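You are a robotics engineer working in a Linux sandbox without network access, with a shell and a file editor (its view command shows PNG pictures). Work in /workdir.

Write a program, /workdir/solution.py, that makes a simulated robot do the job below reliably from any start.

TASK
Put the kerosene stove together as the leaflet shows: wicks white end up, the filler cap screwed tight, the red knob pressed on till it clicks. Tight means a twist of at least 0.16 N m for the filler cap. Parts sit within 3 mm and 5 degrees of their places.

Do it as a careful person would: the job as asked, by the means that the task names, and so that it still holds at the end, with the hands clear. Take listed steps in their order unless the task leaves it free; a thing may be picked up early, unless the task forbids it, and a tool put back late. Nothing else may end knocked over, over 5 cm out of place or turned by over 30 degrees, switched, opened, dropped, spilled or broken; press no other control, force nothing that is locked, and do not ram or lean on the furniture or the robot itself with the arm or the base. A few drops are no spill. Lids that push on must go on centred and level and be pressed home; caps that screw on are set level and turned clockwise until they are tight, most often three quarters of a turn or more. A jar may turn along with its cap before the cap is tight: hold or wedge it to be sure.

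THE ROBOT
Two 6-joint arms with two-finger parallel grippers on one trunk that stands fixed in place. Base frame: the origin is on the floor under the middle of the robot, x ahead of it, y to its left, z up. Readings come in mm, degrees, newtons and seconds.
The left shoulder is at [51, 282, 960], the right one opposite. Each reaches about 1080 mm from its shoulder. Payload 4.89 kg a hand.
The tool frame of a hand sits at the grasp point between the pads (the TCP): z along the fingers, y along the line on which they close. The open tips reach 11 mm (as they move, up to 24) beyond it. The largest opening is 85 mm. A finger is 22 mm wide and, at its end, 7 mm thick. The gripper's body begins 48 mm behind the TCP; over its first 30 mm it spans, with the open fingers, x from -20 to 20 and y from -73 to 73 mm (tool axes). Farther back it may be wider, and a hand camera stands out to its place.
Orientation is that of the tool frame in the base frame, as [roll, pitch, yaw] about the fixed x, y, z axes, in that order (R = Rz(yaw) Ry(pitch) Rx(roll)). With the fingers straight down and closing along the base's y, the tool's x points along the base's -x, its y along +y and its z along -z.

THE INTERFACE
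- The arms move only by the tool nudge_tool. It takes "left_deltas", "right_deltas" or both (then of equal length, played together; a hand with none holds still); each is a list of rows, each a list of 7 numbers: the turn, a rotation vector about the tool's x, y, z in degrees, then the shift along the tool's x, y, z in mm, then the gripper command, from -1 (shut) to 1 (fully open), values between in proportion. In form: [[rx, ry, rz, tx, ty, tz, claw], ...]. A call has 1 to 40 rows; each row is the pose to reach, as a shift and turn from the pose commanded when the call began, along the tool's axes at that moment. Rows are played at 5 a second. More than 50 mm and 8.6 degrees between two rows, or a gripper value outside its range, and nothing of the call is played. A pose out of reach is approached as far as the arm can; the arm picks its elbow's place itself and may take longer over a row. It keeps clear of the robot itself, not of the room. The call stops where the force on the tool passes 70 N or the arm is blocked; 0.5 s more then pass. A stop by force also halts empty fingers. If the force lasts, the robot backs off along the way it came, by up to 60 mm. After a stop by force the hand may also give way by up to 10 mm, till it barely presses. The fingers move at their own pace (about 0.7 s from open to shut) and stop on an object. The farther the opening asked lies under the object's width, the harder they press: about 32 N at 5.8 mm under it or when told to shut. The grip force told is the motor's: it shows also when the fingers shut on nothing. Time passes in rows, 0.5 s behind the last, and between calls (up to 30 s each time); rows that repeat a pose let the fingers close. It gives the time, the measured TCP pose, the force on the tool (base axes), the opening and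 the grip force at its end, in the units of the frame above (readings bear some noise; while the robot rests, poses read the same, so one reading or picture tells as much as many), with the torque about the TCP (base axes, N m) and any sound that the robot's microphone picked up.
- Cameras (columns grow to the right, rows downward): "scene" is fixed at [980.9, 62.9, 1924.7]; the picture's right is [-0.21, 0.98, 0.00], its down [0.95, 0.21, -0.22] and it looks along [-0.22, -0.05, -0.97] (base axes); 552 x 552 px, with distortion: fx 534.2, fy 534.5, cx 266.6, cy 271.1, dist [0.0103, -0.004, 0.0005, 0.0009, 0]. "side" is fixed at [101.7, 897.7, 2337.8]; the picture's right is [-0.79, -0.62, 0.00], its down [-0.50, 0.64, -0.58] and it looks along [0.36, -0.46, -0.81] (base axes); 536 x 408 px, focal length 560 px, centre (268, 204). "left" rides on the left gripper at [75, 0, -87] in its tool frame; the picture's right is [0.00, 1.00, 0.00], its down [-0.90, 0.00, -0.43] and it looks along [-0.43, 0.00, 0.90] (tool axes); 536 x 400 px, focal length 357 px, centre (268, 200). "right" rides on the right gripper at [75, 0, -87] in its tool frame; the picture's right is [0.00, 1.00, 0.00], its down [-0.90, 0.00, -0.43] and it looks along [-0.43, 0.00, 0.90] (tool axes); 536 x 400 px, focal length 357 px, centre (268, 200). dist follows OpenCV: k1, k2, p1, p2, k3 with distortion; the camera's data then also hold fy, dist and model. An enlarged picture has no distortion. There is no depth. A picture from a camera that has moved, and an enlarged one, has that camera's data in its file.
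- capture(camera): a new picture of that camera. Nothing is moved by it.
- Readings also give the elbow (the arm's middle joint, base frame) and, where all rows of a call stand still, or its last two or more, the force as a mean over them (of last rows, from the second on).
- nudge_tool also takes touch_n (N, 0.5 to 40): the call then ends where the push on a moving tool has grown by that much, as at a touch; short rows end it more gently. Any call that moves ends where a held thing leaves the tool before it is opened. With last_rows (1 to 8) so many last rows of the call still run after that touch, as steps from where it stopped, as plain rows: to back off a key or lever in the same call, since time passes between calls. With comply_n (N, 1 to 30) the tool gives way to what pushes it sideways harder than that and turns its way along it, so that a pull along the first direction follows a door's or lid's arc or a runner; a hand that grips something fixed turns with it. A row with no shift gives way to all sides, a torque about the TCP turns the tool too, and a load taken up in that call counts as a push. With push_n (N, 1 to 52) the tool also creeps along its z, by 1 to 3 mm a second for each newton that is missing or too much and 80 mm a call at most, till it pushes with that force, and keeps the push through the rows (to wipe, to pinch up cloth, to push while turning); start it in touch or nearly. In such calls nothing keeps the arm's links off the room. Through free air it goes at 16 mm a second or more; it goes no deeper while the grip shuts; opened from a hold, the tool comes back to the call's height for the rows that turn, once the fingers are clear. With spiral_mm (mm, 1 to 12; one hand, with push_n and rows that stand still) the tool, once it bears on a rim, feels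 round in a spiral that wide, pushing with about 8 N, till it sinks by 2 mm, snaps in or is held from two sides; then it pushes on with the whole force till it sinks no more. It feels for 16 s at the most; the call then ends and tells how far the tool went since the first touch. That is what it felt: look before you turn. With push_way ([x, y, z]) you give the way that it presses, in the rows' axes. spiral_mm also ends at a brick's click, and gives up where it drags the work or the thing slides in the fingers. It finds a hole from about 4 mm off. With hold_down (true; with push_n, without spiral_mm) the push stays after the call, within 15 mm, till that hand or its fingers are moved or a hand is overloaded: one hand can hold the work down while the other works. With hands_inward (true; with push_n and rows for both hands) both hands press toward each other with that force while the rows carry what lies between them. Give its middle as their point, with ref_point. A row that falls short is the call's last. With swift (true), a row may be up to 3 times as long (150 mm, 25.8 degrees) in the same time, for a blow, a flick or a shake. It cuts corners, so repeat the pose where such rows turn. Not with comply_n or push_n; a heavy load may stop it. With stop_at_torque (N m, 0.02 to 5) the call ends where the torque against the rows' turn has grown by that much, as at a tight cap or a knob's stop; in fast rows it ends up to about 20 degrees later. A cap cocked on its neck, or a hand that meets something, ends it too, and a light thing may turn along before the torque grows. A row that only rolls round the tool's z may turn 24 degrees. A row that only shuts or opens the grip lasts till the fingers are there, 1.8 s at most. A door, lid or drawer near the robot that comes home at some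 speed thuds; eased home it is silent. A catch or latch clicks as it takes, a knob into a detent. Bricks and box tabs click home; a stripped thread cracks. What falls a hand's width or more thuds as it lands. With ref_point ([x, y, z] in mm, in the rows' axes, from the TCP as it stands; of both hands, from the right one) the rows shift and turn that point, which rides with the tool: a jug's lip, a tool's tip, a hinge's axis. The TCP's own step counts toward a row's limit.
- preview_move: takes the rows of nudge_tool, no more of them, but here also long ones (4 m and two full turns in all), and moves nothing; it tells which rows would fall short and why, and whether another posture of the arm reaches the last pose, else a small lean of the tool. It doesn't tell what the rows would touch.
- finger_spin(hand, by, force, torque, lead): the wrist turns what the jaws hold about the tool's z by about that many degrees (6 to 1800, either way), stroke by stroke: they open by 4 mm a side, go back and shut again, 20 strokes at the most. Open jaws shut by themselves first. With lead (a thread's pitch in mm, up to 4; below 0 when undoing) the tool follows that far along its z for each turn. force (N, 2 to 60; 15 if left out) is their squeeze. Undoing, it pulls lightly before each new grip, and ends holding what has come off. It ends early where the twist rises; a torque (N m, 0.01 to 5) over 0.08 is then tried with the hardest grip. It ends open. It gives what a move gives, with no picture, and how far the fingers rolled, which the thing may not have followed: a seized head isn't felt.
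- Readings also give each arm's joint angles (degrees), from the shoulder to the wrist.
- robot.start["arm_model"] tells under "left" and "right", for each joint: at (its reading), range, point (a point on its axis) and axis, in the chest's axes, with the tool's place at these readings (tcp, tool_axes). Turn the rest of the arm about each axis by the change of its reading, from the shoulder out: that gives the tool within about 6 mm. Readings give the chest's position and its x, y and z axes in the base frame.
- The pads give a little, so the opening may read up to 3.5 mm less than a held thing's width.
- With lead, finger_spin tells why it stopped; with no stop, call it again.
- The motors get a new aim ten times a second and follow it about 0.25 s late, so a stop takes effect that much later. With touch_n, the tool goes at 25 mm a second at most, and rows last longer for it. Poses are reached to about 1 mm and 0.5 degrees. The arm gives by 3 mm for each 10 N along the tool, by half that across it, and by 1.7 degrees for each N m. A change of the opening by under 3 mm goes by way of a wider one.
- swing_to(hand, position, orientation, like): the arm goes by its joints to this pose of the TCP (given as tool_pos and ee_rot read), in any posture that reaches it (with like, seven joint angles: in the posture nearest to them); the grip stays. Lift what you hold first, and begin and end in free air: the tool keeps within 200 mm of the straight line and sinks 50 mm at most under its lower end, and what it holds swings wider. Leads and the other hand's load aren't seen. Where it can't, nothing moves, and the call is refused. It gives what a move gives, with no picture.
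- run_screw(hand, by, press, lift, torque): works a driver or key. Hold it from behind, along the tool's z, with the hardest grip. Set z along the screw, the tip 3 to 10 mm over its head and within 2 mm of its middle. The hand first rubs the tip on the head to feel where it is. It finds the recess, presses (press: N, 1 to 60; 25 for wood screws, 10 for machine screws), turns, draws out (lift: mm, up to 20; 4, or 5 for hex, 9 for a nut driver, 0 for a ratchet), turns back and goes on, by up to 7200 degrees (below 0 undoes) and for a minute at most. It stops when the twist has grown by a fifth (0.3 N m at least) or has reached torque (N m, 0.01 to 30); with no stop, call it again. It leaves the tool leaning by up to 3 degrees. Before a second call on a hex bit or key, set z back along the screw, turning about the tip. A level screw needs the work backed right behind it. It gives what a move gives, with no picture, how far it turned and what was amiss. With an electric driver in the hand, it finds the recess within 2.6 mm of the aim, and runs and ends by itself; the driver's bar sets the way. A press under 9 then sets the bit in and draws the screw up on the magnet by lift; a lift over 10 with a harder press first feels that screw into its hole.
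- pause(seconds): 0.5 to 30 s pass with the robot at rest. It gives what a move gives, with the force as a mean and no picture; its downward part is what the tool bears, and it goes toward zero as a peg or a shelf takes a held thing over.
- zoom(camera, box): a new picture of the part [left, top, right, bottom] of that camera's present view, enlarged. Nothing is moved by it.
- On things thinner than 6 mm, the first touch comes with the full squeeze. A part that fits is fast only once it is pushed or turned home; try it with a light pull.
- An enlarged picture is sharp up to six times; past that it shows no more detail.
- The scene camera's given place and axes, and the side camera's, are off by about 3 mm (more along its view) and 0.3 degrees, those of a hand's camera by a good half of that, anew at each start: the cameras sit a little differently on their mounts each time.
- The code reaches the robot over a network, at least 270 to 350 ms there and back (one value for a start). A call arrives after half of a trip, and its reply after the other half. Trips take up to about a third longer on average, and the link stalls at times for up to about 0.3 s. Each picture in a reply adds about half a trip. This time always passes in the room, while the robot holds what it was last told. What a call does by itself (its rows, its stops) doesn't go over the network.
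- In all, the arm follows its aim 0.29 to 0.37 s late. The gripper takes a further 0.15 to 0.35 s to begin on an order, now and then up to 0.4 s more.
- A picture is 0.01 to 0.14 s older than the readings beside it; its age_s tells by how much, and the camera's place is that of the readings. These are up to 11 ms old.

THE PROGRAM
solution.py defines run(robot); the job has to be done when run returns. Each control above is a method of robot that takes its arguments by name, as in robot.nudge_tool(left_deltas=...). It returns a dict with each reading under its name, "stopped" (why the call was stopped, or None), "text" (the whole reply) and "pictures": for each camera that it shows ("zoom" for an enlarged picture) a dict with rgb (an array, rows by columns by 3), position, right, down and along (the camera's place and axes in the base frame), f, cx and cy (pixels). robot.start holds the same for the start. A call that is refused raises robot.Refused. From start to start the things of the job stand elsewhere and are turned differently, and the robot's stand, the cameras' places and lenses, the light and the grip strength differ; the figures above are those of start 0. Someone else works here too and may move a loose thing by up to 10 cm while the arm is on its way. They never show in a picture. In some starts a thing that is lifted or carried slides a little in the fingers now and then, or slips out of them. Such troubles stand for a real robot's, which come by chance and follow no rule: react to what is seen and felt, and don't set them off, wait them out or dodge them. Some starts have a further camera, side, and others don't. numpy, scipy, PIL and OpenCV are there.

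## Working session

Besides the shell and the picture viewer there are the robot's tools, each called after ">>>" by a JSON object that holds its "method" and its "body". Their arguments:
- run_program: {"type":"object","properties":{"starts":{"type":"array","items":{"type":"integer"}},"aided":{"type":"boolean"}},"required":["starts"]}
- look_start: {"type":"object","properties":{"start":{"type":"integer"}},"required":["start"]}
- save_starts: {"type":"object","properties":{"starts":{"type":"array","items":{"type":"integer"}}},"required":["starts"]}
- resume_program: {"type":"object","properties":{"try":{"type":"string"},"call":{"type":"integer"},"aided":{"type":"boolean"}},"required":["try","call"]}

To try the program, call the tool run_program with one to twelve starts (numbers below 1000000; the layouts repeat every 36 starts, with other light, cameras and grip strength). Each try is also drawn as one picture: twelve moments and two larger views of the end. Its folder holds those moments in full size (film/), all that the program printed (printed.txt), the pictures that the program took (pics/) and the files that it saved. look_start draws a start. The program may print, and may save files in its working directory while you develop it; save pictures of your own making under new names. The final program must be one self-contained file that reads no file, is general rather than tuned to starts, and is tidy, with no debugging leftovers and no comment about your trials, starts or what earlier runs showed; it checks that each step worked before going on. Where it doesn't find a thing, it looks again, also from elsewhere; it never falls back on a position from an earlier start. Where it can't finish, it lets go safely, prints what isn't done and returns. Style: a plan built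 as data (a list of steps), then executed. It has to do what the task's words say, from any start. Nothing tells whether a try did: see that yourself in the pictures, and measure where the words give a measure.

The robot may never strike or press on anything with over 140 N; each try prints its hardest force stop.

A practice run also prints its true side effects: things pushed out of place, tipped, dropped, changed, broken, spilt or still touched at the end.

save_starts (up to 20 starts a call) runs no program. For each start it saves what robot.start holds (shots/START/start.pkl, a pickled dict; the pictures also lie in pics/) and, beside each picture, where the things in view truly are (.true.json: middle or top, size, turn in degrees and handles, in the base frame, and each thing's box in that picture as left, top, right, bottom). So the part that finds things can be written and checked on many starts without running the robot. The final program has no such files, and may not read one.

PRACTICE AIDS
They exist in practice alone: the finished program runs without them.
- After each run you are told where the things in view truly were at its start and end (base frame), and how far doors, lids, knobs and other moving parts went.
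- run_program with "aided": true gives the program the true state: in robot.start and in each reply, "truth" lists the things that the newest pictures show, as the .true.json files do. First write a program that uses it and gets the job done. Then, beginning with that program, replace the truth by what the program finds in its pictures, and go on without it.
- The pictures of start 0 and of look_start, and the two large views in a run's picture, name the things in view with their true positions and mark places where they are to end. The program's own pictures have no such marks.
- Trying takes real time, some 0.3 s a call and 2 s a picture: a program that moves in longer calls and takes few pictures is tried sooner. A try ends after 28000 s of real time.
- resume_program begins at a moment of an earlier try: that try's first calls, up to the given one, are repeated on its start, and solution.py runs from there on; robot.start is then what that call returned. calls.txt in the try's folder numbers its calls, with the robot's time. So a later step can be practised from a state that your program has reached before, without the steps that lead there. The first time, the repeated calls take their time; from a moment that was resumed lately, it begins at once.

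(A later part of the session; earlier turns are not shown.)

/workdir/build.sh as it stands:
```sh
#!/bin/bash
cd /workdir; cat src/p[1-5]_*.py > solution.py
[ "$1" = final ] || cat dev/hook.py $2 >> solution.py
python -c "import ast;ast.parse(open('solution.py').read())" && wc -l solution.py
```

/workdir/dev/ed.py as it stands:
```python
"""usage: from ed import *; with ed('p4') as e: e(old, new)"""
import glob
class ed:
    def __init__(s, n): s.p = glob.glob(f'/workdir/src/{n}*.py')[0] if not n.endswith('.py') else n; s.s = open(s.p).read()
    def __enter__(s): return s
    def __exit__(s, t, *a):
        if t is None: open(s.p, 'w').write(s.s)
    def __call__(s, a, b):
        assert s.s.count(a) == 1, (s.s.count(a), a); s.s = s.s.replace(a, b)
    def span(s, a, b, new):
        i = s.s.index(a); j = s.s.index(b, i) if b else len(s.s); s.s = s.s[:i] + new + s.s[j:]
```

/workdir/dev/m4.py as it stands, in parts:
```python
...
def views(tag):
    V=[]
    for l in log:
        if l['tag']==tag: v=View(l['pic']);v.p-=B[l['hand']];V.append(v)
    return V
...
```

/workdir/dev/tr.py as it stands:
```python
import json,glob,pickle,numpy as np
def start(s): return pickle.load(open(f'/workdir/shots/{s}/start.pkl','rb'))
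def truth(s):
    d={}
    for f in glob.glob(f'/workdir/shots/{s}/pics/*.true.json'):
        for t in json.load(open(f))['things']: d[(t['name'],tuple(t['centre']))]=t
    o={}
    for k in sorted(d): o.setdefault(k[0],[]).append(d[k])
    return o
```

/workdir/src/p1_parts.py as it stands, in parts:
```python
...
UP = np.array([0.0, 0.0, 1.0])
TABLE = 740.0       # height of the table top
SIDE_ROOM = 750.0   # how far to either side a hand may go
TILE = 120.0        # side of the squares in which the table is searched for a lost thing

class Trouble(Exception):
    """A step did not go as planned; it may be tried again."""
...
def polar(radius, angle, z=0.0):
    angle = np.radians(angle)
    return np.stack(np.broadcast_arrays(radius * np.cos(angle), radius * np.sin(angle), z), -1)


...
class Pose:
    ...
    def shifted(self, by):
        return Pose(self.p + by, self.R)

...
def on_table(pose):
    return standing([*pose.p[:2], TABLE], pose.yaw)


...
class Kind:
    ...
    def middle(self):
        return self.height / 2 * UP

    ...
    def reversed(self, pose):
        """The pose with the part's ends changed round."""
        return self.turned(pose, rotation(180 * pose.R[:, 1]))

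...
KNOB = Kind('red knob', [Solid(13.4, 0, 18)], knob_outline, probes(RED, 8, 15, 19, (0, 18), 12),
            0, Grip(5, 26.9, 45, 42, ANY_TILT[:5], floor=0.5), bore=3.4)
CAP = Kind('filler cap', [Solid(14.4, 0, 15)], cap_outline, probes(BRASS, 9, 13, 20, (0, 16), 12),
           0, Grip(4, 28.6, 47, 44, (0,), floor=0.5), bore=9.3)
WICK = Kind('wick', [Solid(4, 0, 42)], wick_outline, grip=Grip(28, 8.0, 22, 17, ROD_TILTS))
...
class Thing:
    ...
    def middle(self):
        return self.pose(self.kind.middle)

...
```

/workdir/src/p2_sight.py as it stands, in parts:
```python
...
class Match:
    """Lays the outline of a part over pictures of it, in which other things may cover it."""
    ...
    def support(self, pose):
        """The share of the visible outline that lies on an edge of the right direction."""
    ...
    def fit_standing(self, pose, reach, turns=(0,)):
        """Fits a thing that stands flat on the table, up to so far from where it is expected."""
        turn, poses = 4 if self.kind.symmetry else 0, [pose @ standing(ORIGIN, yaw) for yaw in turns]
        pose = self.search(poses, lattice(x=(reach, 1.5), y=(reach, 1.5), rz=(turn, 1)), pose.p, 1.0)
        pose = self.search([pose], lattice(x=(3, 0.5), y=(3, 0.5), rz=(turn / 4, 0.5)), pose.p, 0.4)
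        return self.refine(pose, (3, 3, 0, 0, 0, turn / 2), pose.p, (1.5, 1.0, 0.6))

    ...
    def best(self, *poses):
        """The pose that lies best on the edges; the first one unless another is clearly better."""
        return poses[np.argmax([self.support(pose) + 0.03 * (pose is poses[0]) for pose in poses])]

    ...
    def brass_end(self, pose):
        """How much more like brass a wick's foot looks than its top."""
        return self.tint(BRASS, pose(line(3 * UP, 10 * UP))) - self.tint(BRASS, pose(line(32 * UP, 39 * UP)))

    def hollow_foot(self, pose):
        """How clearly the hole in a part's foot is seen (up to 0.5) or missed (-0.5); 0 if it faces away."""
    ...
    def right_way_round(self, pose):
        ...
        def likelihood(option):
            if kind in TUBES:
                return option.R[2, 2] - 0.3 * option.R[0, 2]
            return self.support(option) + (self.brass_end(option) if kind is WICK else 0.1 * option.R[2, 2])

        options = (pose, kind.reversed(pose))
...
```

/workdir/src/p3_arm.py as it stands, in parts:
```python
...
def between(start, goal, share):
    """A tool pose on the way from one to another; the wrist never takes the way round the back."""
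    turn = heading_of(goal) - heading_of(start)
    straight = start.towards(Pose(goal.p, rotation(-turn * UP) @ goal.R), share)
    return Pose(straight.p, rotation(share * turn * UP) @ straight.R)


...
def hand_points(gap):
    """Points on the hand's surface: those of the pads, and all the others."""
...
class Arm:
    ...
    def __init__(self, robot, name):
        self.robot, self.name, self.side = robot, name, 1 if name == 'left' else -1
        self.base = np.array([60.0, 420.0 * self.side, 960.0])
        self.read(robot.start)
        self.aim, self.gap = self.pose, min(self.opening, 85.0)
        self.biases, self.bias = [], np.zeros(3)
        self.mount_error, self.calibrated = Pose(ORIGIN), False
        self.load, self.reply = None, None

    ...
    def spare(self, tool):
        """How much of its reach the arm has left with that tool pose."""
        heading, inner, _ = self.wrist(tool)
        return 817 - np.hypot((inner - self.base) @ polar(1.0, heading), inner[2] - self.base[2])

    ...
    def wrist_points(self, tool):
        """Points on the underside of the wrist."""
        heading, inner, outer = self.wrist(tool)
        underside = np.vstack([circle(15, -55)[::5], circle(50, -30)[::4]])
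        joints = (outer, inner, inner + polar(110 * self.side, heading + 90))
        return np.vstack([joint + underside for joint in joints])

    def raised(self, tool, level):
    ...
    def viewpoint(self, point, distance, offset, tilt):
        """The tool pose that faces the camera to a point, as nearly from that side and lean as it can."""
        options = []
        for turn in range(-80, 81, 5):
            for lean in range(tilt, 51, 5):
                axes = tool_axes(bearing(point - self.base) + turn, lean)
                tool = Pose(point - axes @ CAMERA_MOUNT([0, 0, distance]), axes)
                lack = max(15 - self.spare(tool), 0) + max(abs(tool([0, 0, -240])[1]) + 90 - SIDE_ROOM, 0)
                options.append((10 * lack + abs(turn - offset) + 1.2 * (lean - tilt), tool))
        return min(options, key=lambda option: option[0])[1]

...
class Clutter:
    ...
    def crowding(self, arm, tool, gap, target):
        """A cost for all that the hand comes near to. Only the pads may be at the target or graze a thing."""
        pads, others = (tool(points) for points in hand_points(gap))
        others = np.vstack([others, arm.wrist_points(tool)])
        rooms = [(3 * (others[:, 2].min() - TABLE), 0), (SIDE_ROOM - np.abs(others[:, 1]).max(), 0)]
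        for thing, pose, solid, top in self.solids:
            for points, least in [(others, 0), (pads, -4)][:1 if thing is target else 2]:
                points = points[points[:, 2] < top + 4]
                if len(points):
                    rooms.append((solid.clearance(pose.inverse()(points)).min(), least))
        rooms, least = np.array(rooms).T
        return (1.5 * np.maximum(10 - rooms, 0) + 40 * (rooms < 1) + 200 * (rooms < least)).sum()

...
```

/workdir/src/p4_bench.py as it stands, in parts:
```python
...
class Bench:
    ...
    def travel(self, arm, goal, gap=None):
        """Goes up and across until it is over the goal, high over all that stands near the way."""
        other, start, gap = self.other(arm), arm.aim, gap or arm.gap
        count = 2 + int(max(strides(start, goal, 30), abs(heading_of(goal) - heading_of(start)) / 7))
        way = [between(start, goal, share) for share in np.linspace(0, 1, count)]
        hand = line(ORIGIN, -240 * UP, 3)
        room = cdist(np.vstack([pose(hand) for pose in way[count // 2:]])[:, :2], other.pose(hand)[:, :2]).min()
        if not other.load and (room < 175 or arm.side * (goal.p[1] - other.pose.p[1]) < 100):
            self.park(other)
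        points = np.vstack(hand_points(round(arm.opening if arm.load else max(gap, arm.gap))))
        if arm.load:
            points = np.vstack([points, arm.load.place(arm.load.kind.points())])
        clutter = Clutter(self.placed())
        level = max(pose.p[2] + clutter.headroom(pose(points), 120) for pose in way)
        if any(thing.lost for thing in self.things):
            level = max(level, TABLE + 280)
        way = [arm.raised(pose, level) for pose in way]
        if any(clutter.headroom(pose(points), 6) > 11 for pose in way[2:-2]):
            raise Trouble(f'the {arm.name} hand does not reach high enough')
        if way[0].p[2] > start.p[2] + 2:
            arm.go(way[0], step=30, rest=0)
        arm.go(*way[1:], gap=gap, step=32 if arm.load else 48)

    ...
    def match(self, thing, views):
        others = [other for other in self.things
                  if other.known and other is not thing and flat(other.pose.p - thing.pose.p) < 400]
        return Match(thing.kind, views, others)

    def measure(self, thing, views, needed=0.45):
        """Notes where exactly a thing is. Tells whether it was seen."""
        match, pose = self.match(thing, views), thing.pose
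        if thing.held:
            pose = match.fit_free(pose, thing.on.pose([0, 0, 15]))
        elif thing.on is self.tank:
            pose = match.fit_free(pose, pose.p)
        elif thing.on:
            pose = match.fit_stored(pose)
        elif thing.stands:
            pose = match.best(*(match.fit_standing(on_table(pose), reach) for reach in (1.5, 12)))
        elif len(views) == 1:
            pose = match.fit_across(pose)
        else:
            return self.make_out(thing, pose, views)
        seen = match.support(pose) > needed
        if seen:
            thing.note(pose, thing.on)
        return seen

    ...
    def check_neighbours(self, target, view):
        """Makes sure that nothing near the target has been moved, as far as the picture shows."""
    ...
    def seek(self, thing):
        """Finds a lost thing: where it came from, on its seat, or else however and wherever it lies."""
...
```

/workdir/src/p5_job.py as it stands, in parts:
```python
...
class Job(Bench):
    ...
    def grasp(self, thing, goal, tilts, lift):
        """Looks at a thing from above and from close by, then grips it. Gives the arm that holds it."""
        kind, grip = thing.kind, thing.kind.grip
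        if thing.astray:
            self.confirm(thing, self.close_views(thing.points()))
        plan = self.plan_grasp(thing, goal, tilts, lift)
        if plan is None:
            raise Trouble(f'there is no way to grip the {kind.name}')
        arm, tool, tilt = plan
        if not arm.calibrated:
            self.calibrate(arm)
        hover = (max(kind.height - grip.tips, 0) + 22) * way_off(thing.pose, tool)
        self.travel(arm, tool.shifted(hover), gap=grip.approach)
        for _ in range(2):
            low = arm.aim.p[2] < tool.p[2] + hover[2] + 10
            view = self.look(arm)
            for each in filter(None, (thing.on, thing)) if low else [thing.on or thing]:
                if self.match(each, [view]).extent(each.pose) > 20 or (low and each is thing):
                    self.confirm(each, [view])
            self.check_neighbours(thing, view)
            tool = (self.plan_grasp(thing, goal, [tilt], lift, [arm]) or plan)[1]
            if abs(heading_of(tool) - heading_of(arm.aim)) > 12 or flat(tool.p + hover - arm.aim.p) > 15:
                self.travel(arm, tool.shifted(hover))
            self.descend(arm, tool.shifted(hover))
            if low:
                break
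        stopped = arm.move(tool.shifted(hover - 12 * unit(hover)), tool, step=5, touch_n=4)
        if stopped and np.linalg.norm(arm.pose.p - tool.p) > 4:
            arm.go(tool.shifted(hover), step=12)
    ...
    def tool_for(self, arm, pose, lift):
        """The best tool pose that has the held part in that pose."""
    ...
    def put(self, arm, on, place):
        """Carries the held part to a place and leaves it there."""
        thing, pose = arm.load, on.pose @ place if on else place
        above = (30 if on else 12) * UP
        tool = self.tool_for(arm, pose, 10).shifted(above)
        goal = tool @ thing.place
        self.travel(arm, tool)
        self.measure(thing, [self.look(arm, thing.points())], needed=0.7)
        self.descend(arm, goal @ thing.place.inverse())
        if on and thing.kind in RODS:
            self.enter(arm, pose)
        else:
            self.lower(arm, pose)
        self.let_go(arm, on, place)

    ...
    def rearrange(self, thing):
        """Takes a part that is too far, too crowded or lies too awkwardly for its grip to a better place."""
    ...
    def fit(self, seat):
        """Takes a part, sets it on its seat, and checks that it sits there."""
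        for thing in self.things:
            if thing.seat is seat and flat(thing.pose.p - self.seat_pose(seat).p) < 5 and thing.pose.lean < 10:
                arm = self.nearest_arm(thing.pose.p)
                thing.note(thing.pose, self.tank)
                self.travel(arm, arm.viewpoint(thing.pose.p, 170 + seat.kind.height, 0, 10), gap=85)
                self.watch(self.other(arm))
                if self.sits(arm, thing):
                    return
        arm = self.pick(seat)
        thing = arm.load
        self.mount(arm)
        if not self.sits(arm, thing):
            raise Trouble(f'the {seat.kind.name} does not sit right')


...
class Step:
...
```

```bash
cd /workdir/dev; cat dry.py; cat /tmp/dry_before.txt | cut -c1-260
```

```text
import sys,time,pickle
from tr import *
exec(''.join(open(f'/workdir/src/{n}.py').read() for n in('p1_parts','p2_sight','p3_arm','p4_bench','p5_job')))
np.set_printoptions(suppress=True,precision=0)
LAY=pickle.load(open('/workdir/dev/lay.pkl','rb'))
class Fake:
    def __init__(s,n):
        s.start=start(n);s.st=dict(s.start);s.rows=0;s.calls=0;s.pics=0;s.minspare=99
    def nudge_tool(s,**k):
        for a in s.job.arms:
            rows=k.get(a.name+'_deltas')
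            if rows:
                assert len(rows)<=40
                r=np.array(rows);d=np.diff(np.vstack([np.zeros(7),r]),axis=0);assert np.linalg.norm(d[:,3:6],axis=1).max()<50,d
                s.rows+=len(rows);s.calls+=1
                for row in r: s.minspare=min(s.minspare,a.spare(a.aim@Pose(row[3:6],rotation(row[:3]))))
                p=a.aim@Pose(r[-1,3:6],rotation(r[-1,:3]))
                s.st[a.name+'_tool_pos']=p.p;s.st[a.name+'_ee_rot']=Rotation.from_matrix(p.R).as_euler('xyz',degrees=True)
                s.st[a.name+'_finger_gap']=max(a.gap,s.width if a.gap==0 else 0)
        s.st['stopped']=None;s.st['text']='snap torque asked';return s.st
    def finger_spin(s,**k): return s.st
    def capture(s,camera,**k):
        s.pics+=1;a=[a for a in s.job.arms if a.name==camera][0];c=a.pose@CAMERA_MOUNT
        p=dict(rgb=np.zeros((40,53,3),'u1'),position=c.p,right=c.R[:,0],down=c.R[:,1],along=c.R[:,2],f=35.,cx=26,cy=20)
        return dict(pictures={camera:p,'zoom':p})
    zoom=capture
def survey(s):
    for a in s.arms: s.park(a)
    s.edge,L=s.robot.lay
    for t in s.things:
        if t.on is None: t.place=standing(*L[t.kind.name]);t.lost=False
Job.survey=survey
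Job.measure=lambda s,*a,**k:True
Match.extent=lambda s,p:99
Match.fit_standing=lambda s,p,*a:p
Arm.spin=lambda s,*a,**k:(720,True)
Job.check_neighbours=lambda s,*a:True
Job.both_views=lambda s,*a:[]
Job.lower=lambda s,arm,pose,f=3:(arm.rise(-s.height_over(arm,pose)),0)[1]
def cal(s,arm): arm.calibrated=True
Job.calibrate=cal
_g=Job.grasp
def grasp(s,t,*a,**k):
    s.robot.width=t.kind.grip.width;arm=_g(s,t,*a,**k)
    c=Clutter(s.placed()).crowding(arm,arm.pose,t.kind.grip.approach,t)
    s.robot.log.append(f'{t.kind.name[:5]}:{arm.name[0]}{180-arm.pose.lean:.0f}/{wrap(bearing(arm.pose.R[:,1])-90):.0f}'+(f'!{c:.0f}' if c>12 else ''));return arm
Job.grasp=grasp
_l=Job.let_go
def let_go(s,arm,*a):
    t=arm.load;c=Clutter(s.placed()).crowding(arm,arm.pose.shifted(4*UP*(t.kind is not TANK)),t.kind.grip.release,t);s.robot.log[-1]+=f'>{wrap(bearing(arm.pose.R[:,1])-90):.0f}'+(f'!{c:.0f}' if c>12 else '')+(f'{t.pose.p[:2]}' if t is s.tank else '')
    _l(s,arm,*a)
Job.let_go=let_go
if __name__=='__main__':
  for n in eval(sys.argv[1]):
    t0=time.time();r=Fake(n);r.lay=LAY[n];r.log=[];j=Job(r);r.job=j
    if n==9: r.lay[1]['inner chimney']=(np.array([657,-297,740.]),0)
    try:
        for st in PLAN: getattr(j,st.action.__name__)(*st.arguments)
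    except Trouble as e: r.log.append(f'TROUBLE {st.title} {e}')
    print(n,' '.join(l for l in r.log if len(sys.argv)>2 or not l.startswith('wick') or '!' in l),f'| rows {r.rows} calls {r.calls} pics {r.pics} spare {r.minspare:.0f} {time.time()-t0:.0f}s',flush=True)
0 red k:r0/-10>27 fille:l0/-20>-73 tank:l0/-13>-13[815.   1.] inner:r0/-10>17 flame:r8/0>17 outer:r8/-10>17!13 heat :r8/-20>17 post:l0/-3>-23 post:l22/7>-23 post:l15/7>-13 post:l0/17>-13 pan s:l0/0>-3 | rows 1848 calls 234 pics 57 spare 5 36s
1 tank:r8/20>30[892.   6.] tank:l15/-20>-20[868. -50.] red k:r0/-10>20 fille:l0/-20>-60 tank:r8/20>20[804. -18.] inner:r8/-10>20 flame:r0/-20>20 outer:r29/-20>20!20 heat :r0/-30>10 post:l8/-13>-30 post:l29/-3>-20 post:l8/-3>-20 post:l0/7>-20 pan s:l0/30>10 | r
2 tank:l8/-17>-17[820.  -6.] red k:r0/-10>23 fille:l0/-40>-67 inner:r0/-10>23 flame:r8/0>23 outer:r29/-20>13!20 heat :r15/0>13 post:l8/0>-27 post:l29/0>-27 post:l15/10>-17 post:l0/10>-17 pan s:l8/9>3 | rows 1826 calls 233 pics 58 spare 8 45s
3 tank:r8/14>14[808. -10.] red k:r15/-20>24 fille:r0/10>-46 inner:r0/-20>24 flame:r0/0>24 outer:r8/-10>24!13 heat :r8/-20>14 post:l0/-6>-16 post:l0/-6>-16 post:l8/4>-26 post:l22/4>-26 pan s:l0/9>24 | rows 1856 calls 229 pics 58 spare 5 58s
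4 tank:l0/-20>-20[807.  12.] red k:r0/-20>20 fille:l0/-10>-40 inner:r0/-10>20 flame:r8/0>20 outer:r15/-10>20!18 heat :r8/-20>20 post:l8/-6>-30 post:l22/-6>-20 post:l0/4>-10 post:l0/4>-20 pan s:l0/24>30 | rows 1851 calls 232 pics 59 spare 6 42s
5 red k:r0/0>27 fille:l0/-20>-63 tank:l0/-13>-13[763.  80.] inner:r0/-10>27 flame:r8/0>27 outer:r29/-10>27!20 heat :r0/10>-3 post:l0/3>-23 post:l8/13>-23 post:l0/13>-13 post:l0/13>-13 pan s:l0/18>-3 | rows 1946 calls 237 pics 58 spare 6 41s
6 tank:l15/-20>-20[812.   2.] red k:r0/-50>20 fille:l0/-10>-70 inner:r0/-10>20 flame:r8/10>20 outer:r22/-10>20!18 heat :r8/-20>20 post:l0/8>-30 post:l22/8>-20 post:l8/8>-20 post:l0/18>-20 pan s:l0/-3>-0 | rows 1833 calls 231 pics 59 spare 6 43s
7 tank:l0/-16>-16[827.  88.] red k:r0/-10>24 fille:l0/0>-66 tank:l0/-16>-16[779. 104.] inner:r8/0>24 flame:r8/0>24 outer:r15/-10>24!18 heat :r8/0>14 post:l0/-6>-16 post:l8/4>-16 post:l0/4>-6 post:l0/14>-6 pan s:l0/21>-6 | rows 2028 calls 255 pics 62 spare 5 28
8 tank:l8/-10>30[800.  53.] red k:r0/-10>30 fille:l0/-20>20 inner:r8/0>20 flame:r8/-10>20 outer:r15/0>20!18 heat :r22/0>20 post:l0/14>-20 post:l8/14>-20 post:l15/24>-20 post:l0/24>-10 pan s:l0/-3>-50 | rows 2021 calls 241 pics 59 spare 5 29s
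9 red k:r0/-10>30 fille:l0/-10>-70 tank:l0/-10>-10[755. 102.] inner:r8/0>30 flame:r8/0>30 outer:r8/-10>20!13 heat :r8/-10>20 post:l0/3>-20 post:l8/3>-20 post:l0/13>-10 post:l0/13>-10 pan s:l0/-15>0 | rows 1866 calls 235 pics 59 spare 6 28s
10 red k:r0/-10>21 fille:l0/-20>-79 tank:r0/21>21[800. -24.] inner:r0/-10>21 flame:r0/0>21 outer:r8/-20>11!13 heat :r8/-10>11 post:l0/-10>-29 post:l22/-10>-29 post:l15/-0>-19 post:l0/0>-19 pan s:l0/12>-9 | rows 1806 calls 231 pics 59 spare 6 33s
11 tank:l15/-20>-10[901.  -7.] tank:r15/20>30[901.  49.] red k:r0/-10>20 fille:l0/-20>-50 tank:l8/-20>-20[797.  81.] inner:r8/0>30 flame:l0/-30>-20 outer:r22/-10>20!18 heat :r29/-10>20!13 post:l0/-6>-20 post:l15/4>-20 post:l0/4>-10 post:l0/14>-10 pan s:l0/-12>
12 tank:l8/-14>-14[799.  25.] red k:r0/0>26 fille:l0/-10>-64 inner:r0/-10>26 flame:r8/0>26 outer:r15/-10>16!18 heat :r0/-10>-4 post:l0/7>-24 post:l22/7>-24 post:l8/17>-14 post:l0/17>-14 pan s:l0/27>6 | rows 1957 calls 240 pics 58 spare 5 29s
13 tank:r8/17>17[849.  60.] red k:r29/-10>17 fille:r0/20>67 tank:l0/-13>-13[793.  36.] inner:r0/-10>27 flame:r8/0>27 outer:r8/-20>17!13 heat :r15/-10>17 post:l8/-3>-13 post:l0/-3>-13 post:l0/7>-23 post:l15/7>-23 pan s:l0/15>-3 | rows 1923 calls 244 pics 59 spa
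14 tank:l15/-20>-10[887. -19.] red k:r0/-10>20 fille:l0/-20>-60 tank:r8/20>20[791.  53.] inner:r8/-10>20 flame:r8/0>20 outer:r8/-10>20!13 heat :r22/-10>20 post:l0/-3>-20 post:l15/7>-20 post:l0/7>-10 post:l0/17>-10 pan s:l0/3>10 | rows 2004 calls 248 pics 61 sp
15 tank:l8/-17>23[808.   9.] tank:l0/-17>-7[768.  41.] red k:r0/-10>33 fille:l0/-10>33 inner:r0/10>23 flame:r0/0>23 outer:r57/-10>-10 outer:r0/-20>13 heat :r8/-20>23 post:l0/7>-27 post:l8/7>-27 post:l8/17>-17 post:l0/17>-7 pan s:l0/21>-37 | rows 1988 calls 255
```

```bash
cd /workdir/dev; python - <<'E'
import sys; sys.path.insert(0,'/workdir/dev')
from ed import *
with ed('p1') as e:
    e("SIDE_ROOM = 750.0   # how far to either side a hand may go\n",
      "SIDE_ROOM = 700.0   # how far to its side an arm may always go\nWALL_GAP = 165.0    # free room beside the table\n")
with ed('p2') as e:
    e("""            return self.support(option) + (self.brass_end(option) if kind is WICK else 0.1 * option.R[2, 2])
""","""            if kind is WICK:
                return self.support(option) + self.brass_end(option)
            return self.support(option) + self.hollow_foot(option) + 0.1 * option.R[2, 2]
""")
with ed('p3') as e:
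    e("""        self.base = np.array([60.0, 420.0 * self.side, 960.0])
""","""        self.base, self.side_room = np.array([60.0, 420.0 * self.side, 960.0]), SIDE_ROOM
""")
    e("""        joints = (outer, inner, inner + polar(110 * self.side, heading + 90))
        return np.vstack([joint + underside for joint in joints])
""","""        joints = (outer, *(inner + polar(out * self.side, heading + 90) for out in (0, 75, 150)))
        return np.vstack([joint + underside for joint in joints])

    def overhang(self, tool):
        \"\"\"How far hand and wrist stand out beyond the room to their side with that tool pose.\"\"\"
        points = np.vstack([tool(hand_points(85)[1][::7]), self.wrist_points(tool)])
        return (self.side * points[:, 1]).max() - self.side_room

    def drawn_in(self, tool):
        return tool.shifted([0, -self.side * max(self.overhang(tool), 0), 0])
""")
    e("lack = max(15 - self.spare(tool), 0) + max(abs(tool([0, 0, -240])[1]) + 90 - SIDE_ROOM, 0)",
      "lack = max(15 - self.spare(tool), 0) + max(self.overhang(tool), 0)")
    e("(SIDE_ROOM - np.abs(others[:, 1]).max(), 0)]","(-arm.overhang(tool), 0)]")
with ed('p4') as e:
    e("""        way = [between(start, goal, share) for share in np.linspace(0, 1, count)]
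""","""        way = [start, *(arm.drawn_in(between(start, goal, share)) for share in np.linspace(0, 1, count)[1:])]
""")
    e("""            pose = match.best(*(match.fit_standing(on_table(pose), reach) for reach in (1.5, 12)))
""","""            pose = match.best(*(match.fit_standing(on_table(pose), reach) for reach in (1.5, 12)))
            if views[0].arm and match.hollow_foot(thing.kind.reversed(pose)) > 0:
                pose = thing.kind.reversed(pose)
""")
    e("""        for thing in self.things:
            if thing.lost:
                self.seek(thing)
""","""        for thing in self.things:
            if thing.lost:
                self.seek(thing)
            for arm in self.arms:
                arm.side_room = max(arm.side_room, arm.side * thing.middle[1] + WALL_GAP)
""")
with ed('p5') as e:
    e("""        arm, tool, tilt = plan
""","""        (arm, tool, tilt), axis = plan, thing.pose.R[:, 2]
""")
    e("""            self.check_neighbours(thing, view)
""","""            if thing.pose.R[:, 2] @ axis < 0:
                raise Trouble(f'the {kind.name} is upside down')
            self.check_neighbours(thing, view)
""")
    e("""        above = (30 if on else 12) * UP
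        tool = self.tool_for(arm, pose, 10).shifted(above)
""","""        tool = self.tool_for(arm, pose, 10).shifted(28 * UP)
""")
E
sleep 60; cat /tmp/dry_before.txt | tail -4 | cut -c1-260; sed -i 's/^Job.survey=survey/def survey2(s):\n    survey(s)\n    for t in s.things:\n        for a in s.arms: a.side_room=max(a.side_room,a.side*t.middle[1]+WALL_GAP)\nJob.survey=survey2/' dry.py
```

```text
14 tank:l15/-20>-10[887. -19.] red k:r0/-10>20 fille:l0/-20>-60 tank:r8/20>20[791.  53.] inner:r8/-10>20 flame:r8/0>20 outer:r8/-10>20!13 heat :r22/-10>20 post:l0/-3>-20 post:l15/7>-20 post:l0/7>-10 post:l0/17>-10 pan s:l0/3>10 | rows 2004 calls 248 pics 61 sp
15 tank:l8/-17>23[808.   9.] tank:l0/-17>-7[768.  41.] red k:r0/-10>33 fille:l0/-10>33 inner:r0/10>23 flame:r0/0>23 outer:r57/-10>-10 outer:r0/-20>13 heat :r8/-20>23 post:l0/7>-27 post:l8/7>-27 post:l8/17>-17 post:l0/17>-7 pan s:l0/21>-37 | rows 1988 calls 255
16 tank:l8/-13>-13[848.  40.] red k:r0/-10>27 fille:l0/-20>-73 tank:l0/-13>-13[776.  56.] inner:r0/-10>27 flame:r8/-10>27 outer:r57/-10>-10 outer:r8/-10>27!13 heat :r8/0>17 post:l0/0>-23 post:l15/0>-23 post:l0/10>-13 post:l0/10>-13 pan s:l0/30>-3 | rows 2017 c
17 tank:l0/-7>-7[737. 164.] red k:r0/10>33 fille:l0/40>-57 inner:r8/0>33 flame:r8/0>33 outer:r15/0>33!18 heat :r15/0>23 post:l0/6>-17 post:l0/16>-17 post:l0/16>-7 post:l0/16>-7 pan s:l0/0>3 | rows 2030 calls 244 pics 59 spare 6 32s
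```

```bash
cd /workdir; cat > dev/flip.py <<'E'

CTX['dump'] = True
def overturn(job, kind):
    t = next(t for t in job.things if t.kind is kind)
    t.place = kind.reversed(t.place)
    confirm, hollow = job.confirm, Match.hollow_foot
    Match.hollow_foot = lambda *a: 0.0
    def conf(thing, views):
        if thing is t and t.pose.lean > 135:
            t.place = kind.reversed(t.place); confirm(thing, views); t.place = kind.reversed(t.place)
        elif thing is t and len(views) > 1:
            was = t.pose.R[:, 2]; confirm(thing, views)
            if t.pose.R[:, 2] @ was < 0: t.place = kind.reversed(t.place)
        else: confirm(thing, views)
    job.confirm = conf
    try:
        for _ in range(2): job.rearrange(t)
    finally:
        job.confirm, Match.hollow_foot = confirm, hollow
PLAN[3:] = [Step('overturn knob', overturn, (KNOB,)), PLAN[3], Step('overturn cap', overturn, (CAP,)), PLAN[4], PLAN[-1]]
Job.TRIES = 5
E
./build.sh dev dev/flip.py
```

```text
1957 solution.py
```

>>> {"method": "run_program", "body": {"starts": [9,5,17,3,14,22]}}

```text
start 9: the program ran to its end; ended at 953 s after 323 calls; force stops 0; side effects: none; picture: runs/035_start9/film.png
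truly, at the start (base frame, mm): stove tank middle [854.0, 89.0, 794.0], turned -91.0 degrees; wick middle [719.0, -79.0, 766.0], turned -104.0 degrees; wick middle [710.0, -114.0, 766.0], turned -104.0 degrees; wick middle [701.0, -149.0, 766.0], turned -104.0 degrees; wick middle [692.0, -184.0, 766.0], turned -104.0 degrees; wick middle [756.0, -89.0, 766.0], turned -104.0 degrees; wick middle [747.0, -123.0, 766.0], turned -104.0 degrees; wick middle [738.0, -158.0, 766.0], turned -104.0 degrees; wick middle [729.0, -193.0, 766.0], turned -104.0 degrees; inner chimney middle [652.0, -294.0, 777.0], turned 28.0 degrees; outer chimney middle [833.0, -417.0, 787.0], turned -68.0 degrees; heat shield middle [941.0, -171.0, 795.0], turned -77.0 degrees; flame spreader middle [774.0, -278.0, 753.0], turned -114.0 degrees; stove post middle [675.0, 462.0, 818.0], turned -88.0 degrees; stove post middle [676.0, 416.0, 818.0], turned -88.0 degrees; stove post middle [678.0, 370.0, 818.0], turned -88.0 degrees
truly, at the end (base frame, mm): stove tank middle [789.0, 98.0, 794.0], turned -89.0 degrees; wick middle [719.0, -79.0, 766.0], turned -104.0 degrees; wick middle [710.0, -114.0, 766.0], turned -104.0 degrees; wick middle [701.0, -149.0, 766.0], turned -104.0 degrees; wick middle [692.0, -184.0, 766.0], turned -104.0 degrees; wick middle [756.0, -89.0, 766.0], turned -104.0 degrees; wick middle [747.0, -123.0, 766.0], turned -104.0 degrees; wick middle [738.0, -158.0, 766.0], turned -104.0 degrees; wick middle [729.0, -193.0, 766.0], turned -104.0 degrees; inner chimney middle [652.0, -294.0, 777.0], turned 28.0 degrees; outer chimney middle [833.0, -417.0, 787.0], turned -68.0 degrees; heat shield middle [941.0, -171.0, 795.0], turned -77.0 degrees; flame spreader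 middle [774.0, -278.0, 753.0], turned -114.0 degrees; stove post middle [675.0, 462.0, 818.0], turned -88.0 degrees; stove post middle [676.0, 416.0, 818.0], turned -88.0 degrees; stove post middle [678.0, 370.0, 818.0], turned -88.0 degrees
put on None [706.2 -396.6 753.4 lean 90.0 yaw -70.1] #28
put on None [706.2 -396.6 740.0 lean 0.0 yaw -70.1] #34
press the red knob on: the red knob is upside down #35
put on None [711.7 -388.1 753.4 lean 90.0 yaw -70.1] #51
put on None [695.7 -404.1 740.0 lean 0.0 yaw -70.1] #57
put on None [650.9 137.6 754.4 lean 90.0 yaw 67.3] #70
put on None [650.9 137.6 740.0 lean 0.0 yaw 67.3] #76
screw the filler cap on: the filler cap is upside down #77
put on None [642.4 174.4 754.4 lean 90.0 yaw 67.3] #95
put on None [642.4 190.4 740.0 lean 0.0 yaw 67.3] #101
screw the filler cap on: the filler cap is not where it was expected #103
The stove is put together. #123
END 698s real #123

start 5: the program ran to its end; ended at 772 s after 271 calls; force stops 0; side effects: none; picture: runs/035_start5/film.png
truly, at the start (base frame, mm): stove tank middle [806.0, 94.0, 794.0], turned -92.0 degrees; wick middle [651.0, -131.0, 766.0], turned -89.0 degrees; wick middle [651.0, -167.0, 766.0], turned -89.0 degrees; wick middle [652.0, -203.0, 766.0], turned -89.0 degrees; wick middle [653.0, -239.0, 766.0], turned -89.0 degrees; wick middle [689.0, -130.0, 766.0], turned -89.0 degrees; wick middle [689.0, -166.0, 766.0], turned -89.0 degrees; wick middle [690.0, -202.0, 766.0], turned -89.0 degrees; wick middle [691.0, -238.0, 766.0], turned -89.0 degrees; inner chimney middle [893.0, -408.0, 777.0], turned -177.0 degrees; outer chimney middle [1061.0, -283.0, 787.0], turned 3.0 degrees; heat shield middle [858.0, -144.0, 795.0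], turned -74.0 degrees; flame spreader middle [872.0, -296.0, 753.0], turned -19.0 degrees; stove post middle [696.0, 475.0, 818.0], turned -88.0 degrees; stove post middle [697.0, 429.0, 818.0], turned -88.0 degrees; stove post middle [698.0, 383.0, 818.0], turned -88.0 degrees
truly, at the end (base frame, mm): stove tank middle [751.0, 109.0, 794.0], turned -91.0 degrees; wick middle [651.0, -131.0, 766.0], turned -89.0 degrees; wick middle [651.0, -167.0, 766.0], turned -89.0 degrees; wick middle [652.0, -203.0, 766.0], turned -89.0 degrees; wick middle [653.0, -239.0, 766.0], turned -89.0 degrees; wick middle [689.0, -130.0, 766.0], turned -89.0 degrees; wick middle [689.0, -166.0, 766.0], turned -89.0 degrees; wick middle [690.0, -202.0, 766.0], turned -89.0 degrees; wick middle [691.0, -238.0, 766.0], turned -89.0 degrees; inner chimney middle [893.0, -408.0, 777.0], turned -177.0 degrees; outer chimney middle [1061.0, -283.0, 787.0], turned 3.0 degrees; heat shield middle [859.0, -144.0, 795.0], turned -74.0 degrees; flame spreader middle [872.0, -296.0, 753.0], turned -19.0 degrees; stove post middle [696.0, 475.0, 818.0], turned -88.0 degrees; stove post middle [697.0, 429.0, 818.0], turned -88.0 degrees; stove post middle [698.0, 383.0, 818.0], turned -88.0 degrees
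overturn knob: the right hand was stopped on its way: it fell short of its aim #28
put on None [752.2 -350.3 740.0 lean 0.0 yaw -140.3] #44
put on None [752.2 -350.3 740.0 lean 0.0 yaw -140.3] #47
put on None [641.5 -23.8 754.4 lean 90.0 yaw -135.6] #60
put on None [641.5 -23.8 740.0 lean 0.0 yaw -135.6] #66
screw the filler cap on: the filler cap is upside down #67
put on None [647.7 -44.5 754.4 lean 90.0 yaw -135.6] #85
put on None [647.7 -44.5 740.0 lean 0.0 yaw -135.6] #91
The stove is put together. #98
END 593s real #98

start 17: the program ran to its end; ended at 802 s after 284 calls; force stops 0; side effects: none; picture: runs/035_start17/film.png
truly, at the start (base frame, mm): stove tank middle [861.0, 118.0, 794.0], turned -88.0 degrees; wick middle [794.0, -68.0, 766.0], turned -104.0 degrees; wick middle [785.0, -103.0, 766.0], turned -104.0 degrees; wick middle [776.0, -138.0, 766.0], turned -104.0 degrees; wick middle [767.0, -172.0, 766.0], turned -104.0 degrees; wick middle [830.0, -77.0, 766.0], turned -104.0 degrees; wick middle [822.0, -112.0, 766.0], turned -104.0 degrees; wick middle [813.0, -147.0, 766.0], turned -104.0 degrees; wick middle [804.0, -182.0, 766.0], turned -104.0 degrees; inner chimney middle [840.0, -335.0, 777.0], turned 144.0 degrees; outer chimney middle [977.0, -318.0, 787.0], turned -83.0 degrees; heat shield middle [982.0, -140.0, 795.0], turned 94.0 degrees; flame spreader middle [741.0, -332.0, 753.0], turned 3.0 degrees; stove post middle [752.0, 502.0, 818.0], turned -115.0 degrees; stove post middle [733.0, 460.0, 818.0], turned -115.0 degrees; stove post middle [714.0, 418.0, 818.0], turned -115.0 degrees
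truly, at the end (base frame, mm): stove tank middle [726.0, 172.0, 794.0], turned -88.0 degrees; wick middle [785.0, -103.0, 766.0], turned -104.0 degrees; wick middle [776.0, -138.0, 766.0], turned -104.0 degrees; wick middle [767.0, -172.0, 766.0], turned -104.0 degrees; wick middle [822.0, -112.0, 766.0], turned -104.0 degrees; wick middle [813.0, -147.0, 766.0], turned -104.0 degrees; wick middle [804.0, -182.0, 766.0], turned -104.0 degrees; inner chimney middle [840.0, -335.0, 777.0], turned 144.0 degrees; outer chimney middle [977.0, -318.0, 787.0], turned -83.0 degrees; heat shield middle [982.0, -140.0, 795.0], turned 94.0 degrees; flame spreader middle [741.0, -332.0, 753.0], turned 3.0 degrees; stove post middle [752.0, 502.0, 818.0], turned -115.0 degrees; stove post middle [733.0, 460.0, 818.0], turned -115.0 degrees; stove post middle [714.0, 418.0, 818.0], turned -115.0 degrees; stove post middle [695.0, 376.0, 818.0], turned -115.0 degrees; pan support middle [934.0, 411.0, 751.0], turned -89.0 degrees
put on None [672.5 -186.7 753.4 lean 90.0 yaw -135.6] #30
put on None [656.5 -186.7 740.0 lean 0.0 yaw -135.6] #36
press the red knob on: the red knob is upside down #37
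put on None [665.9 -190.7 753.4 lean 90.0 yaw -135.6] #52
put on None [661.6 -26.9 754.4 lean 90.0 yaw -135.6] #68
put on None [661.6 -26.9 740.0 lean 0.0 yaw -135.6] #74
screw the filler cap on: the filler cap is upside down #75
put on None [669.9 -31.1 754.4 lean 90.0 yaw -135.6] #90
put on None [669.9 -31.1 740.0 lean 0.0 yaw -135.6] #96
The stove is put together. #103
END 618s real #103

start 3: the program ran to its end; ended at 914 s after 309 calls; force stops 0; side effects: none; picture: runs/035_start3/film.png
truly, at the start (base frame, mm): stove tank middle [865.0, -25.0, 794.0], turned 113.0 degrees; wick middle [688.0, -288.0, 766.0], turned -92.0 degrees; wick middle [686.0, -324.0, 766.0], turned -92.0 degrees; wick middle [685.0, -360.0, 766.0], turned -92.0 degrees; wick middle [684.0, -396.0, 766.0], turned -92.0 degrees; wick middle [726.0, -289.0, 766.0], turned -92.0 degrees; wick middle [724.0, -325.0, 766.0], turned -92.0 degrees; wick middle [723.0, -361.0, 766.0], turned -92.0 degrees; wick middle [722.0, -397.0, 766.0], turned -92.0 degrees; inner chimney middle [816.0, -592.0, 777.0], turned 171.0 degrees; outer chimney middle [937.0, -519.0, 787.0], turned 56.0 degrees; heat shield middle [962.0, -333.0, 795.0], turned -18.0 degrees; flame spreader middle [807.0, -312.0, 753.0], turned -85.0 degrees; stove post middle [699.0, 358.0, 818.0], turned -98.0 degrees; stove post middle [692.0, 313.0, 818.0], turned -98.0 degrees; stove post middle [686.0, 267.0, 818.0], turned -98.0 degrees
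truly, at the end (base frame, mm): stove tank middle [811.0, -10.0, 794.0], turned 113.0 degrees; wick middle [688.0, -288.0, 766.0], turned -92.0 degrees; wick middle [686.0, -324.0, 766.0], turned -92.0 degrees; wick middle [685.0, -360.0, 766.0], turned -92.0 degrees; wick middle [684.0, -396.0, 766.0], turned -92.0 degrees; wick middle [726.0, -289.0, 766.0], turned -92.0 degrees; wick middle [724.0, -325.0, 766.0], turned -92.0 degrees; wick middle [723.0, -361.0, 766.0], turned -92.0 degrees; wick middle [722.0, -397.0, 766.0], turned -92.0 degrees; inner chimney middle [816.0, -592.0, 777.0], turned 171.0 degrees; outer chimney middle [937.0, -519.0, 787.0], turned 56.0 degrees; heat shield middle [962.0, -333.0, 795.0], turned -18.0 degrees; flame spreader middle [807.0, -312.0, 753.0], turned -85.0 degrees; stove post middle [699.0, 358.0, 818.0], turned -98.0 degrees; stove post middle [692.0, 313.0, 818.0], turned -98.0 degrees; stove post middle [686.0, 267.0, 818.0], turned -98.0 degrees
overturn knob: the red knob is not where it was expected #29
put on None [667.2 -548.5 753.4 lean 90.0 yaw 67.3] #46
put on None [667.2 -548.5 740.0 lean 0.0 yaw 67.3] #51
press the red knob on: the red knob is upside down #52
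put on None [676.7 -544.5 753.4 lean 90.0 yaw 67.3] #68
put on None [654.6 113.7 754.4 lean 90.0 yaw 67.3] #84
put on None [654.6 113.7 740.0 lean 0.0 yaw 67.3] #90
screw the filler cap on: the filler cap is upside down #91
put on None [660.0 119.9 754.4 lean 90.0 yaw -70.1] #106
put on None [644.0 103.9 740.0 lean 0.0 yaw -70.1] #112
The stove is put together. #119
END 689s real #119

start 14: the program ran to its end; ended at 717 s after 295 calls; force stops 0; side effects: none; picture: runs/035_start14/film.png
truly, at the start (base frame, mm): stove tank middle [930.0, 47.0, 794.0], turned -92.0 degrees; wick middle [710.0, -128.0, 766.0], turned -83.0 degrees; wick middle [714.0, -164.0, 766.0], turned -83.0 degrees; wick middle [719.0, -200.0, 766.0], turned -83.0 degrees; wick middle [723.0, -235.0, 766.0], turned -83.0 degrees; wick middle [747.0, -123.0, 766.0], turned -83.0 degrees; wick middle [752.0, -159.0, 766.0], turned -83.0 degrees; wick middle [756.0, -195.0, 766.0], turned -83.0 degrees; wick middle [761.0, -231.0, 766.0], turned -83.0 degrees; inner chimney middle [805.0, -451.0, 777.0], turned -112.0 degrees; outer chimney middle [965.0, -434.0, 787.0], turned 9.0 degrees; heat shield middle [1029.0, -232.0, 795.0], turned -2.0 degrees; flame spreader middle [867.0, -250.0, 753.0], turned -32.0 degrees; stove post middle [746.0, 448.0, 818.0], turned -92.0 degrees; stove post middle [744.0, 402.0, 818.0], turned -92.0 degrees; stove post middle [742.0, 356.0, 818.0], turned -92.0 degrees
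truly, at the end (base frame, mm): stove tank middle [869.0, 7.0, 794.0], turned -74.0 degrees; wick middle [723.0, -235.0, 766.0], turned -83.0 degrees; wick middle [761.0, -231.0, 766.0], turned -83.0 degrees; inner chimney middle [805.0, -451.0, 777.0], turned -112.0 degrees; outer chimney middle [965.0, -434.0, 787.0], turned 9.0 degrees; heat shield middle [1029.0, -232.0, 795.0], turned -2.0 degrees; flame spreader middle [867.0, -250.0, 753.0], turned -32.0 degrees; stove post middle [746.0, 448.0, 818.0], turned -92.0 degrees; stove post middle [744.0, 402.0, 818.0], turned -92.0 degrees; stove post middle [742.0, 356.0, 818.0], turned -92.0 degrees; stove post middle [740.0, 310.0, 818.0], turned -92.0 degrees; pan support middle [952.0, 349.0, 751.0], turned -89.0 degrees; filler cap middle [739.0, 83.0, 748.0], turned -121.0 degrees; wick knob middle [771.0, -21.0, 831.0], turned -115.0 degrees
put on None [730.8 -352.3 753.4 lean 90.0 yaw 67.3] #31
put on None [730.8 -352.3 740.0 lean 0.0 yaw 67.3] #37
press the red knob on: the red knob is upside down #38
put on None [741.5 -350.6 753.4 lean 90.0 yaw 67.3] #54
put on None [713.8 79.1 754.4 lean 90.0 yaw 67.3] #70
put on None [713.8 95.1 740.0 lean 0.0 yaw 67.3] #76
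screw the filler cap on: the filler cap is upside down #77
screw the filler cap on: the filler cap is upside down #92
screw the filler cap on: the filler cap slipped out of the fingers #106
screw the filler cap on: the filler cap is upside down #117
screw the filler cap on: the fingers did not close on the filler cap #131
Not done: screw the filler cap on; take the hands away #131
END 583s real #131

start 22: the program ran to its end; ended at 858 s after 335 calls; force stops 0; side effects: none; picture: runs/035_start22/film.png
truly, at the start (base frame, mm): stove tank middle [832.0, 98.0, 794.0], turned -91.0 degrees; wick middle [699.0, -124.0, 766.0], turned -105.0 degrees; wick middle [690.0, -159.0, 766.0], turned -105.0 degrees; wick middle [681.0, -194.0, 766.0], turned -105.0 degrees; wick middle [671.0, -229.0, 766.0], turned -105.0 degrees; wick middle [736.0, -134.0, 766.0], turned -105.0 degrees; wick middle [727.0, -169.0, 766.0], turned -105.0 degrees; wick middle [717.0, -204.0, 766.0], turned -105.0 degrees; wick middle [708.0, -239.0, 766.0], turned -105.0 degrees; inner chimney middle [932.0, -425.0, 777.0], turned -12.0 degrees; outer chimney middle [1058.0, -342.0, 787.0], turned 119.0 degrees; heat shield middle [873.0, -147.0, 795.0], turned -105.0 degrees; flame spreader middle [753.0, -354.0, 753.0], turned -161.0 degrees; stove post middle [667.0, 495.0, 818.0], turned -92.0 degrees; stove post middle [665.0, 449.0, 818.0], turned -92.0 degrees; stove post middle [664.0, 403.0, 818.0], turned -92.0 degrees
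truly, at the end (base frame, mm): stove tank middle [778.0, 67.0, 794.0], turned -90.0 degrees; wick middle [690.0, -159.0, 766.0], turned -105.0 degrees; wick middle [681.0, -194.0, 766.0], turned -105.0 degrees; wick middle [671.0, -229.0, 766.0], turned -105.0 degrees; wick middle [736.0, -134.0, 766.0], turned -105.0 degrees; wick middle [727.0, -169.0, 766.0], turned -105.0 degrees; wick middle [717.0, -204.0, 766.0], turned -105.0 degrees; wick middle [708.0, -239.0, 766.0], turned -105.0 degrees; inner chimney middle [932.0, -425.0, 777.0], turned -12.0 degrees; outer chimney middle [1058.0, -342.0, 787.0], turned 119.0 degrees; heat shield middle [873.0, -147.0, 795.0], turned -105.0 degrees; flame spreader middle [753.0, -354.0, 753.0], turned -161.0 degrees; stove post middle [667.0, 495.0, 818.0], turned -92.0 degrees; stove post middle [665.0, 449.0, 818.0], turned -92.0 degrees; stove post middle [664.0, 403.0, 818.0], turned -92.0 degrees; stove post middle [662.0, 357.0, 818.0], turned -92.0 degrees
put on None [648.6 -382.9 753.4 lean 90.0 yaw -135.6] #28
put on None [648.6 -398.9 740.0 lean 0.0 yaw -135.6] #34
press the red knob on: the red knob is upside down #35
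put on None [657.1 -403.9 753.4 lean 90.0 yaw -135.6] #51
put on None [641.1 -403.9 740.0 lean 0.0 yaw -135.6] #57
put on None [649.9 196.5 754.4 lean 90.0 yaw 67.3] #69
put on None [649.9 196.5 740.0 lean 0.0 yaw 67.3] #75
screw the filler cap on: the filler cap is upside down #76
put on None [641.6 232.2 754.4 lean 90.0 yaw 67.3] #94
screw the filler cap on: the filler cap meets nothing to stand on #100
put on None [643.3 234.3 754.9 lean 87.9 yaw 126.1] #101
screw the filler cap on: the filler cap slipped out of the fingers #115
The stove is put together. #132
END 660s real #132
```

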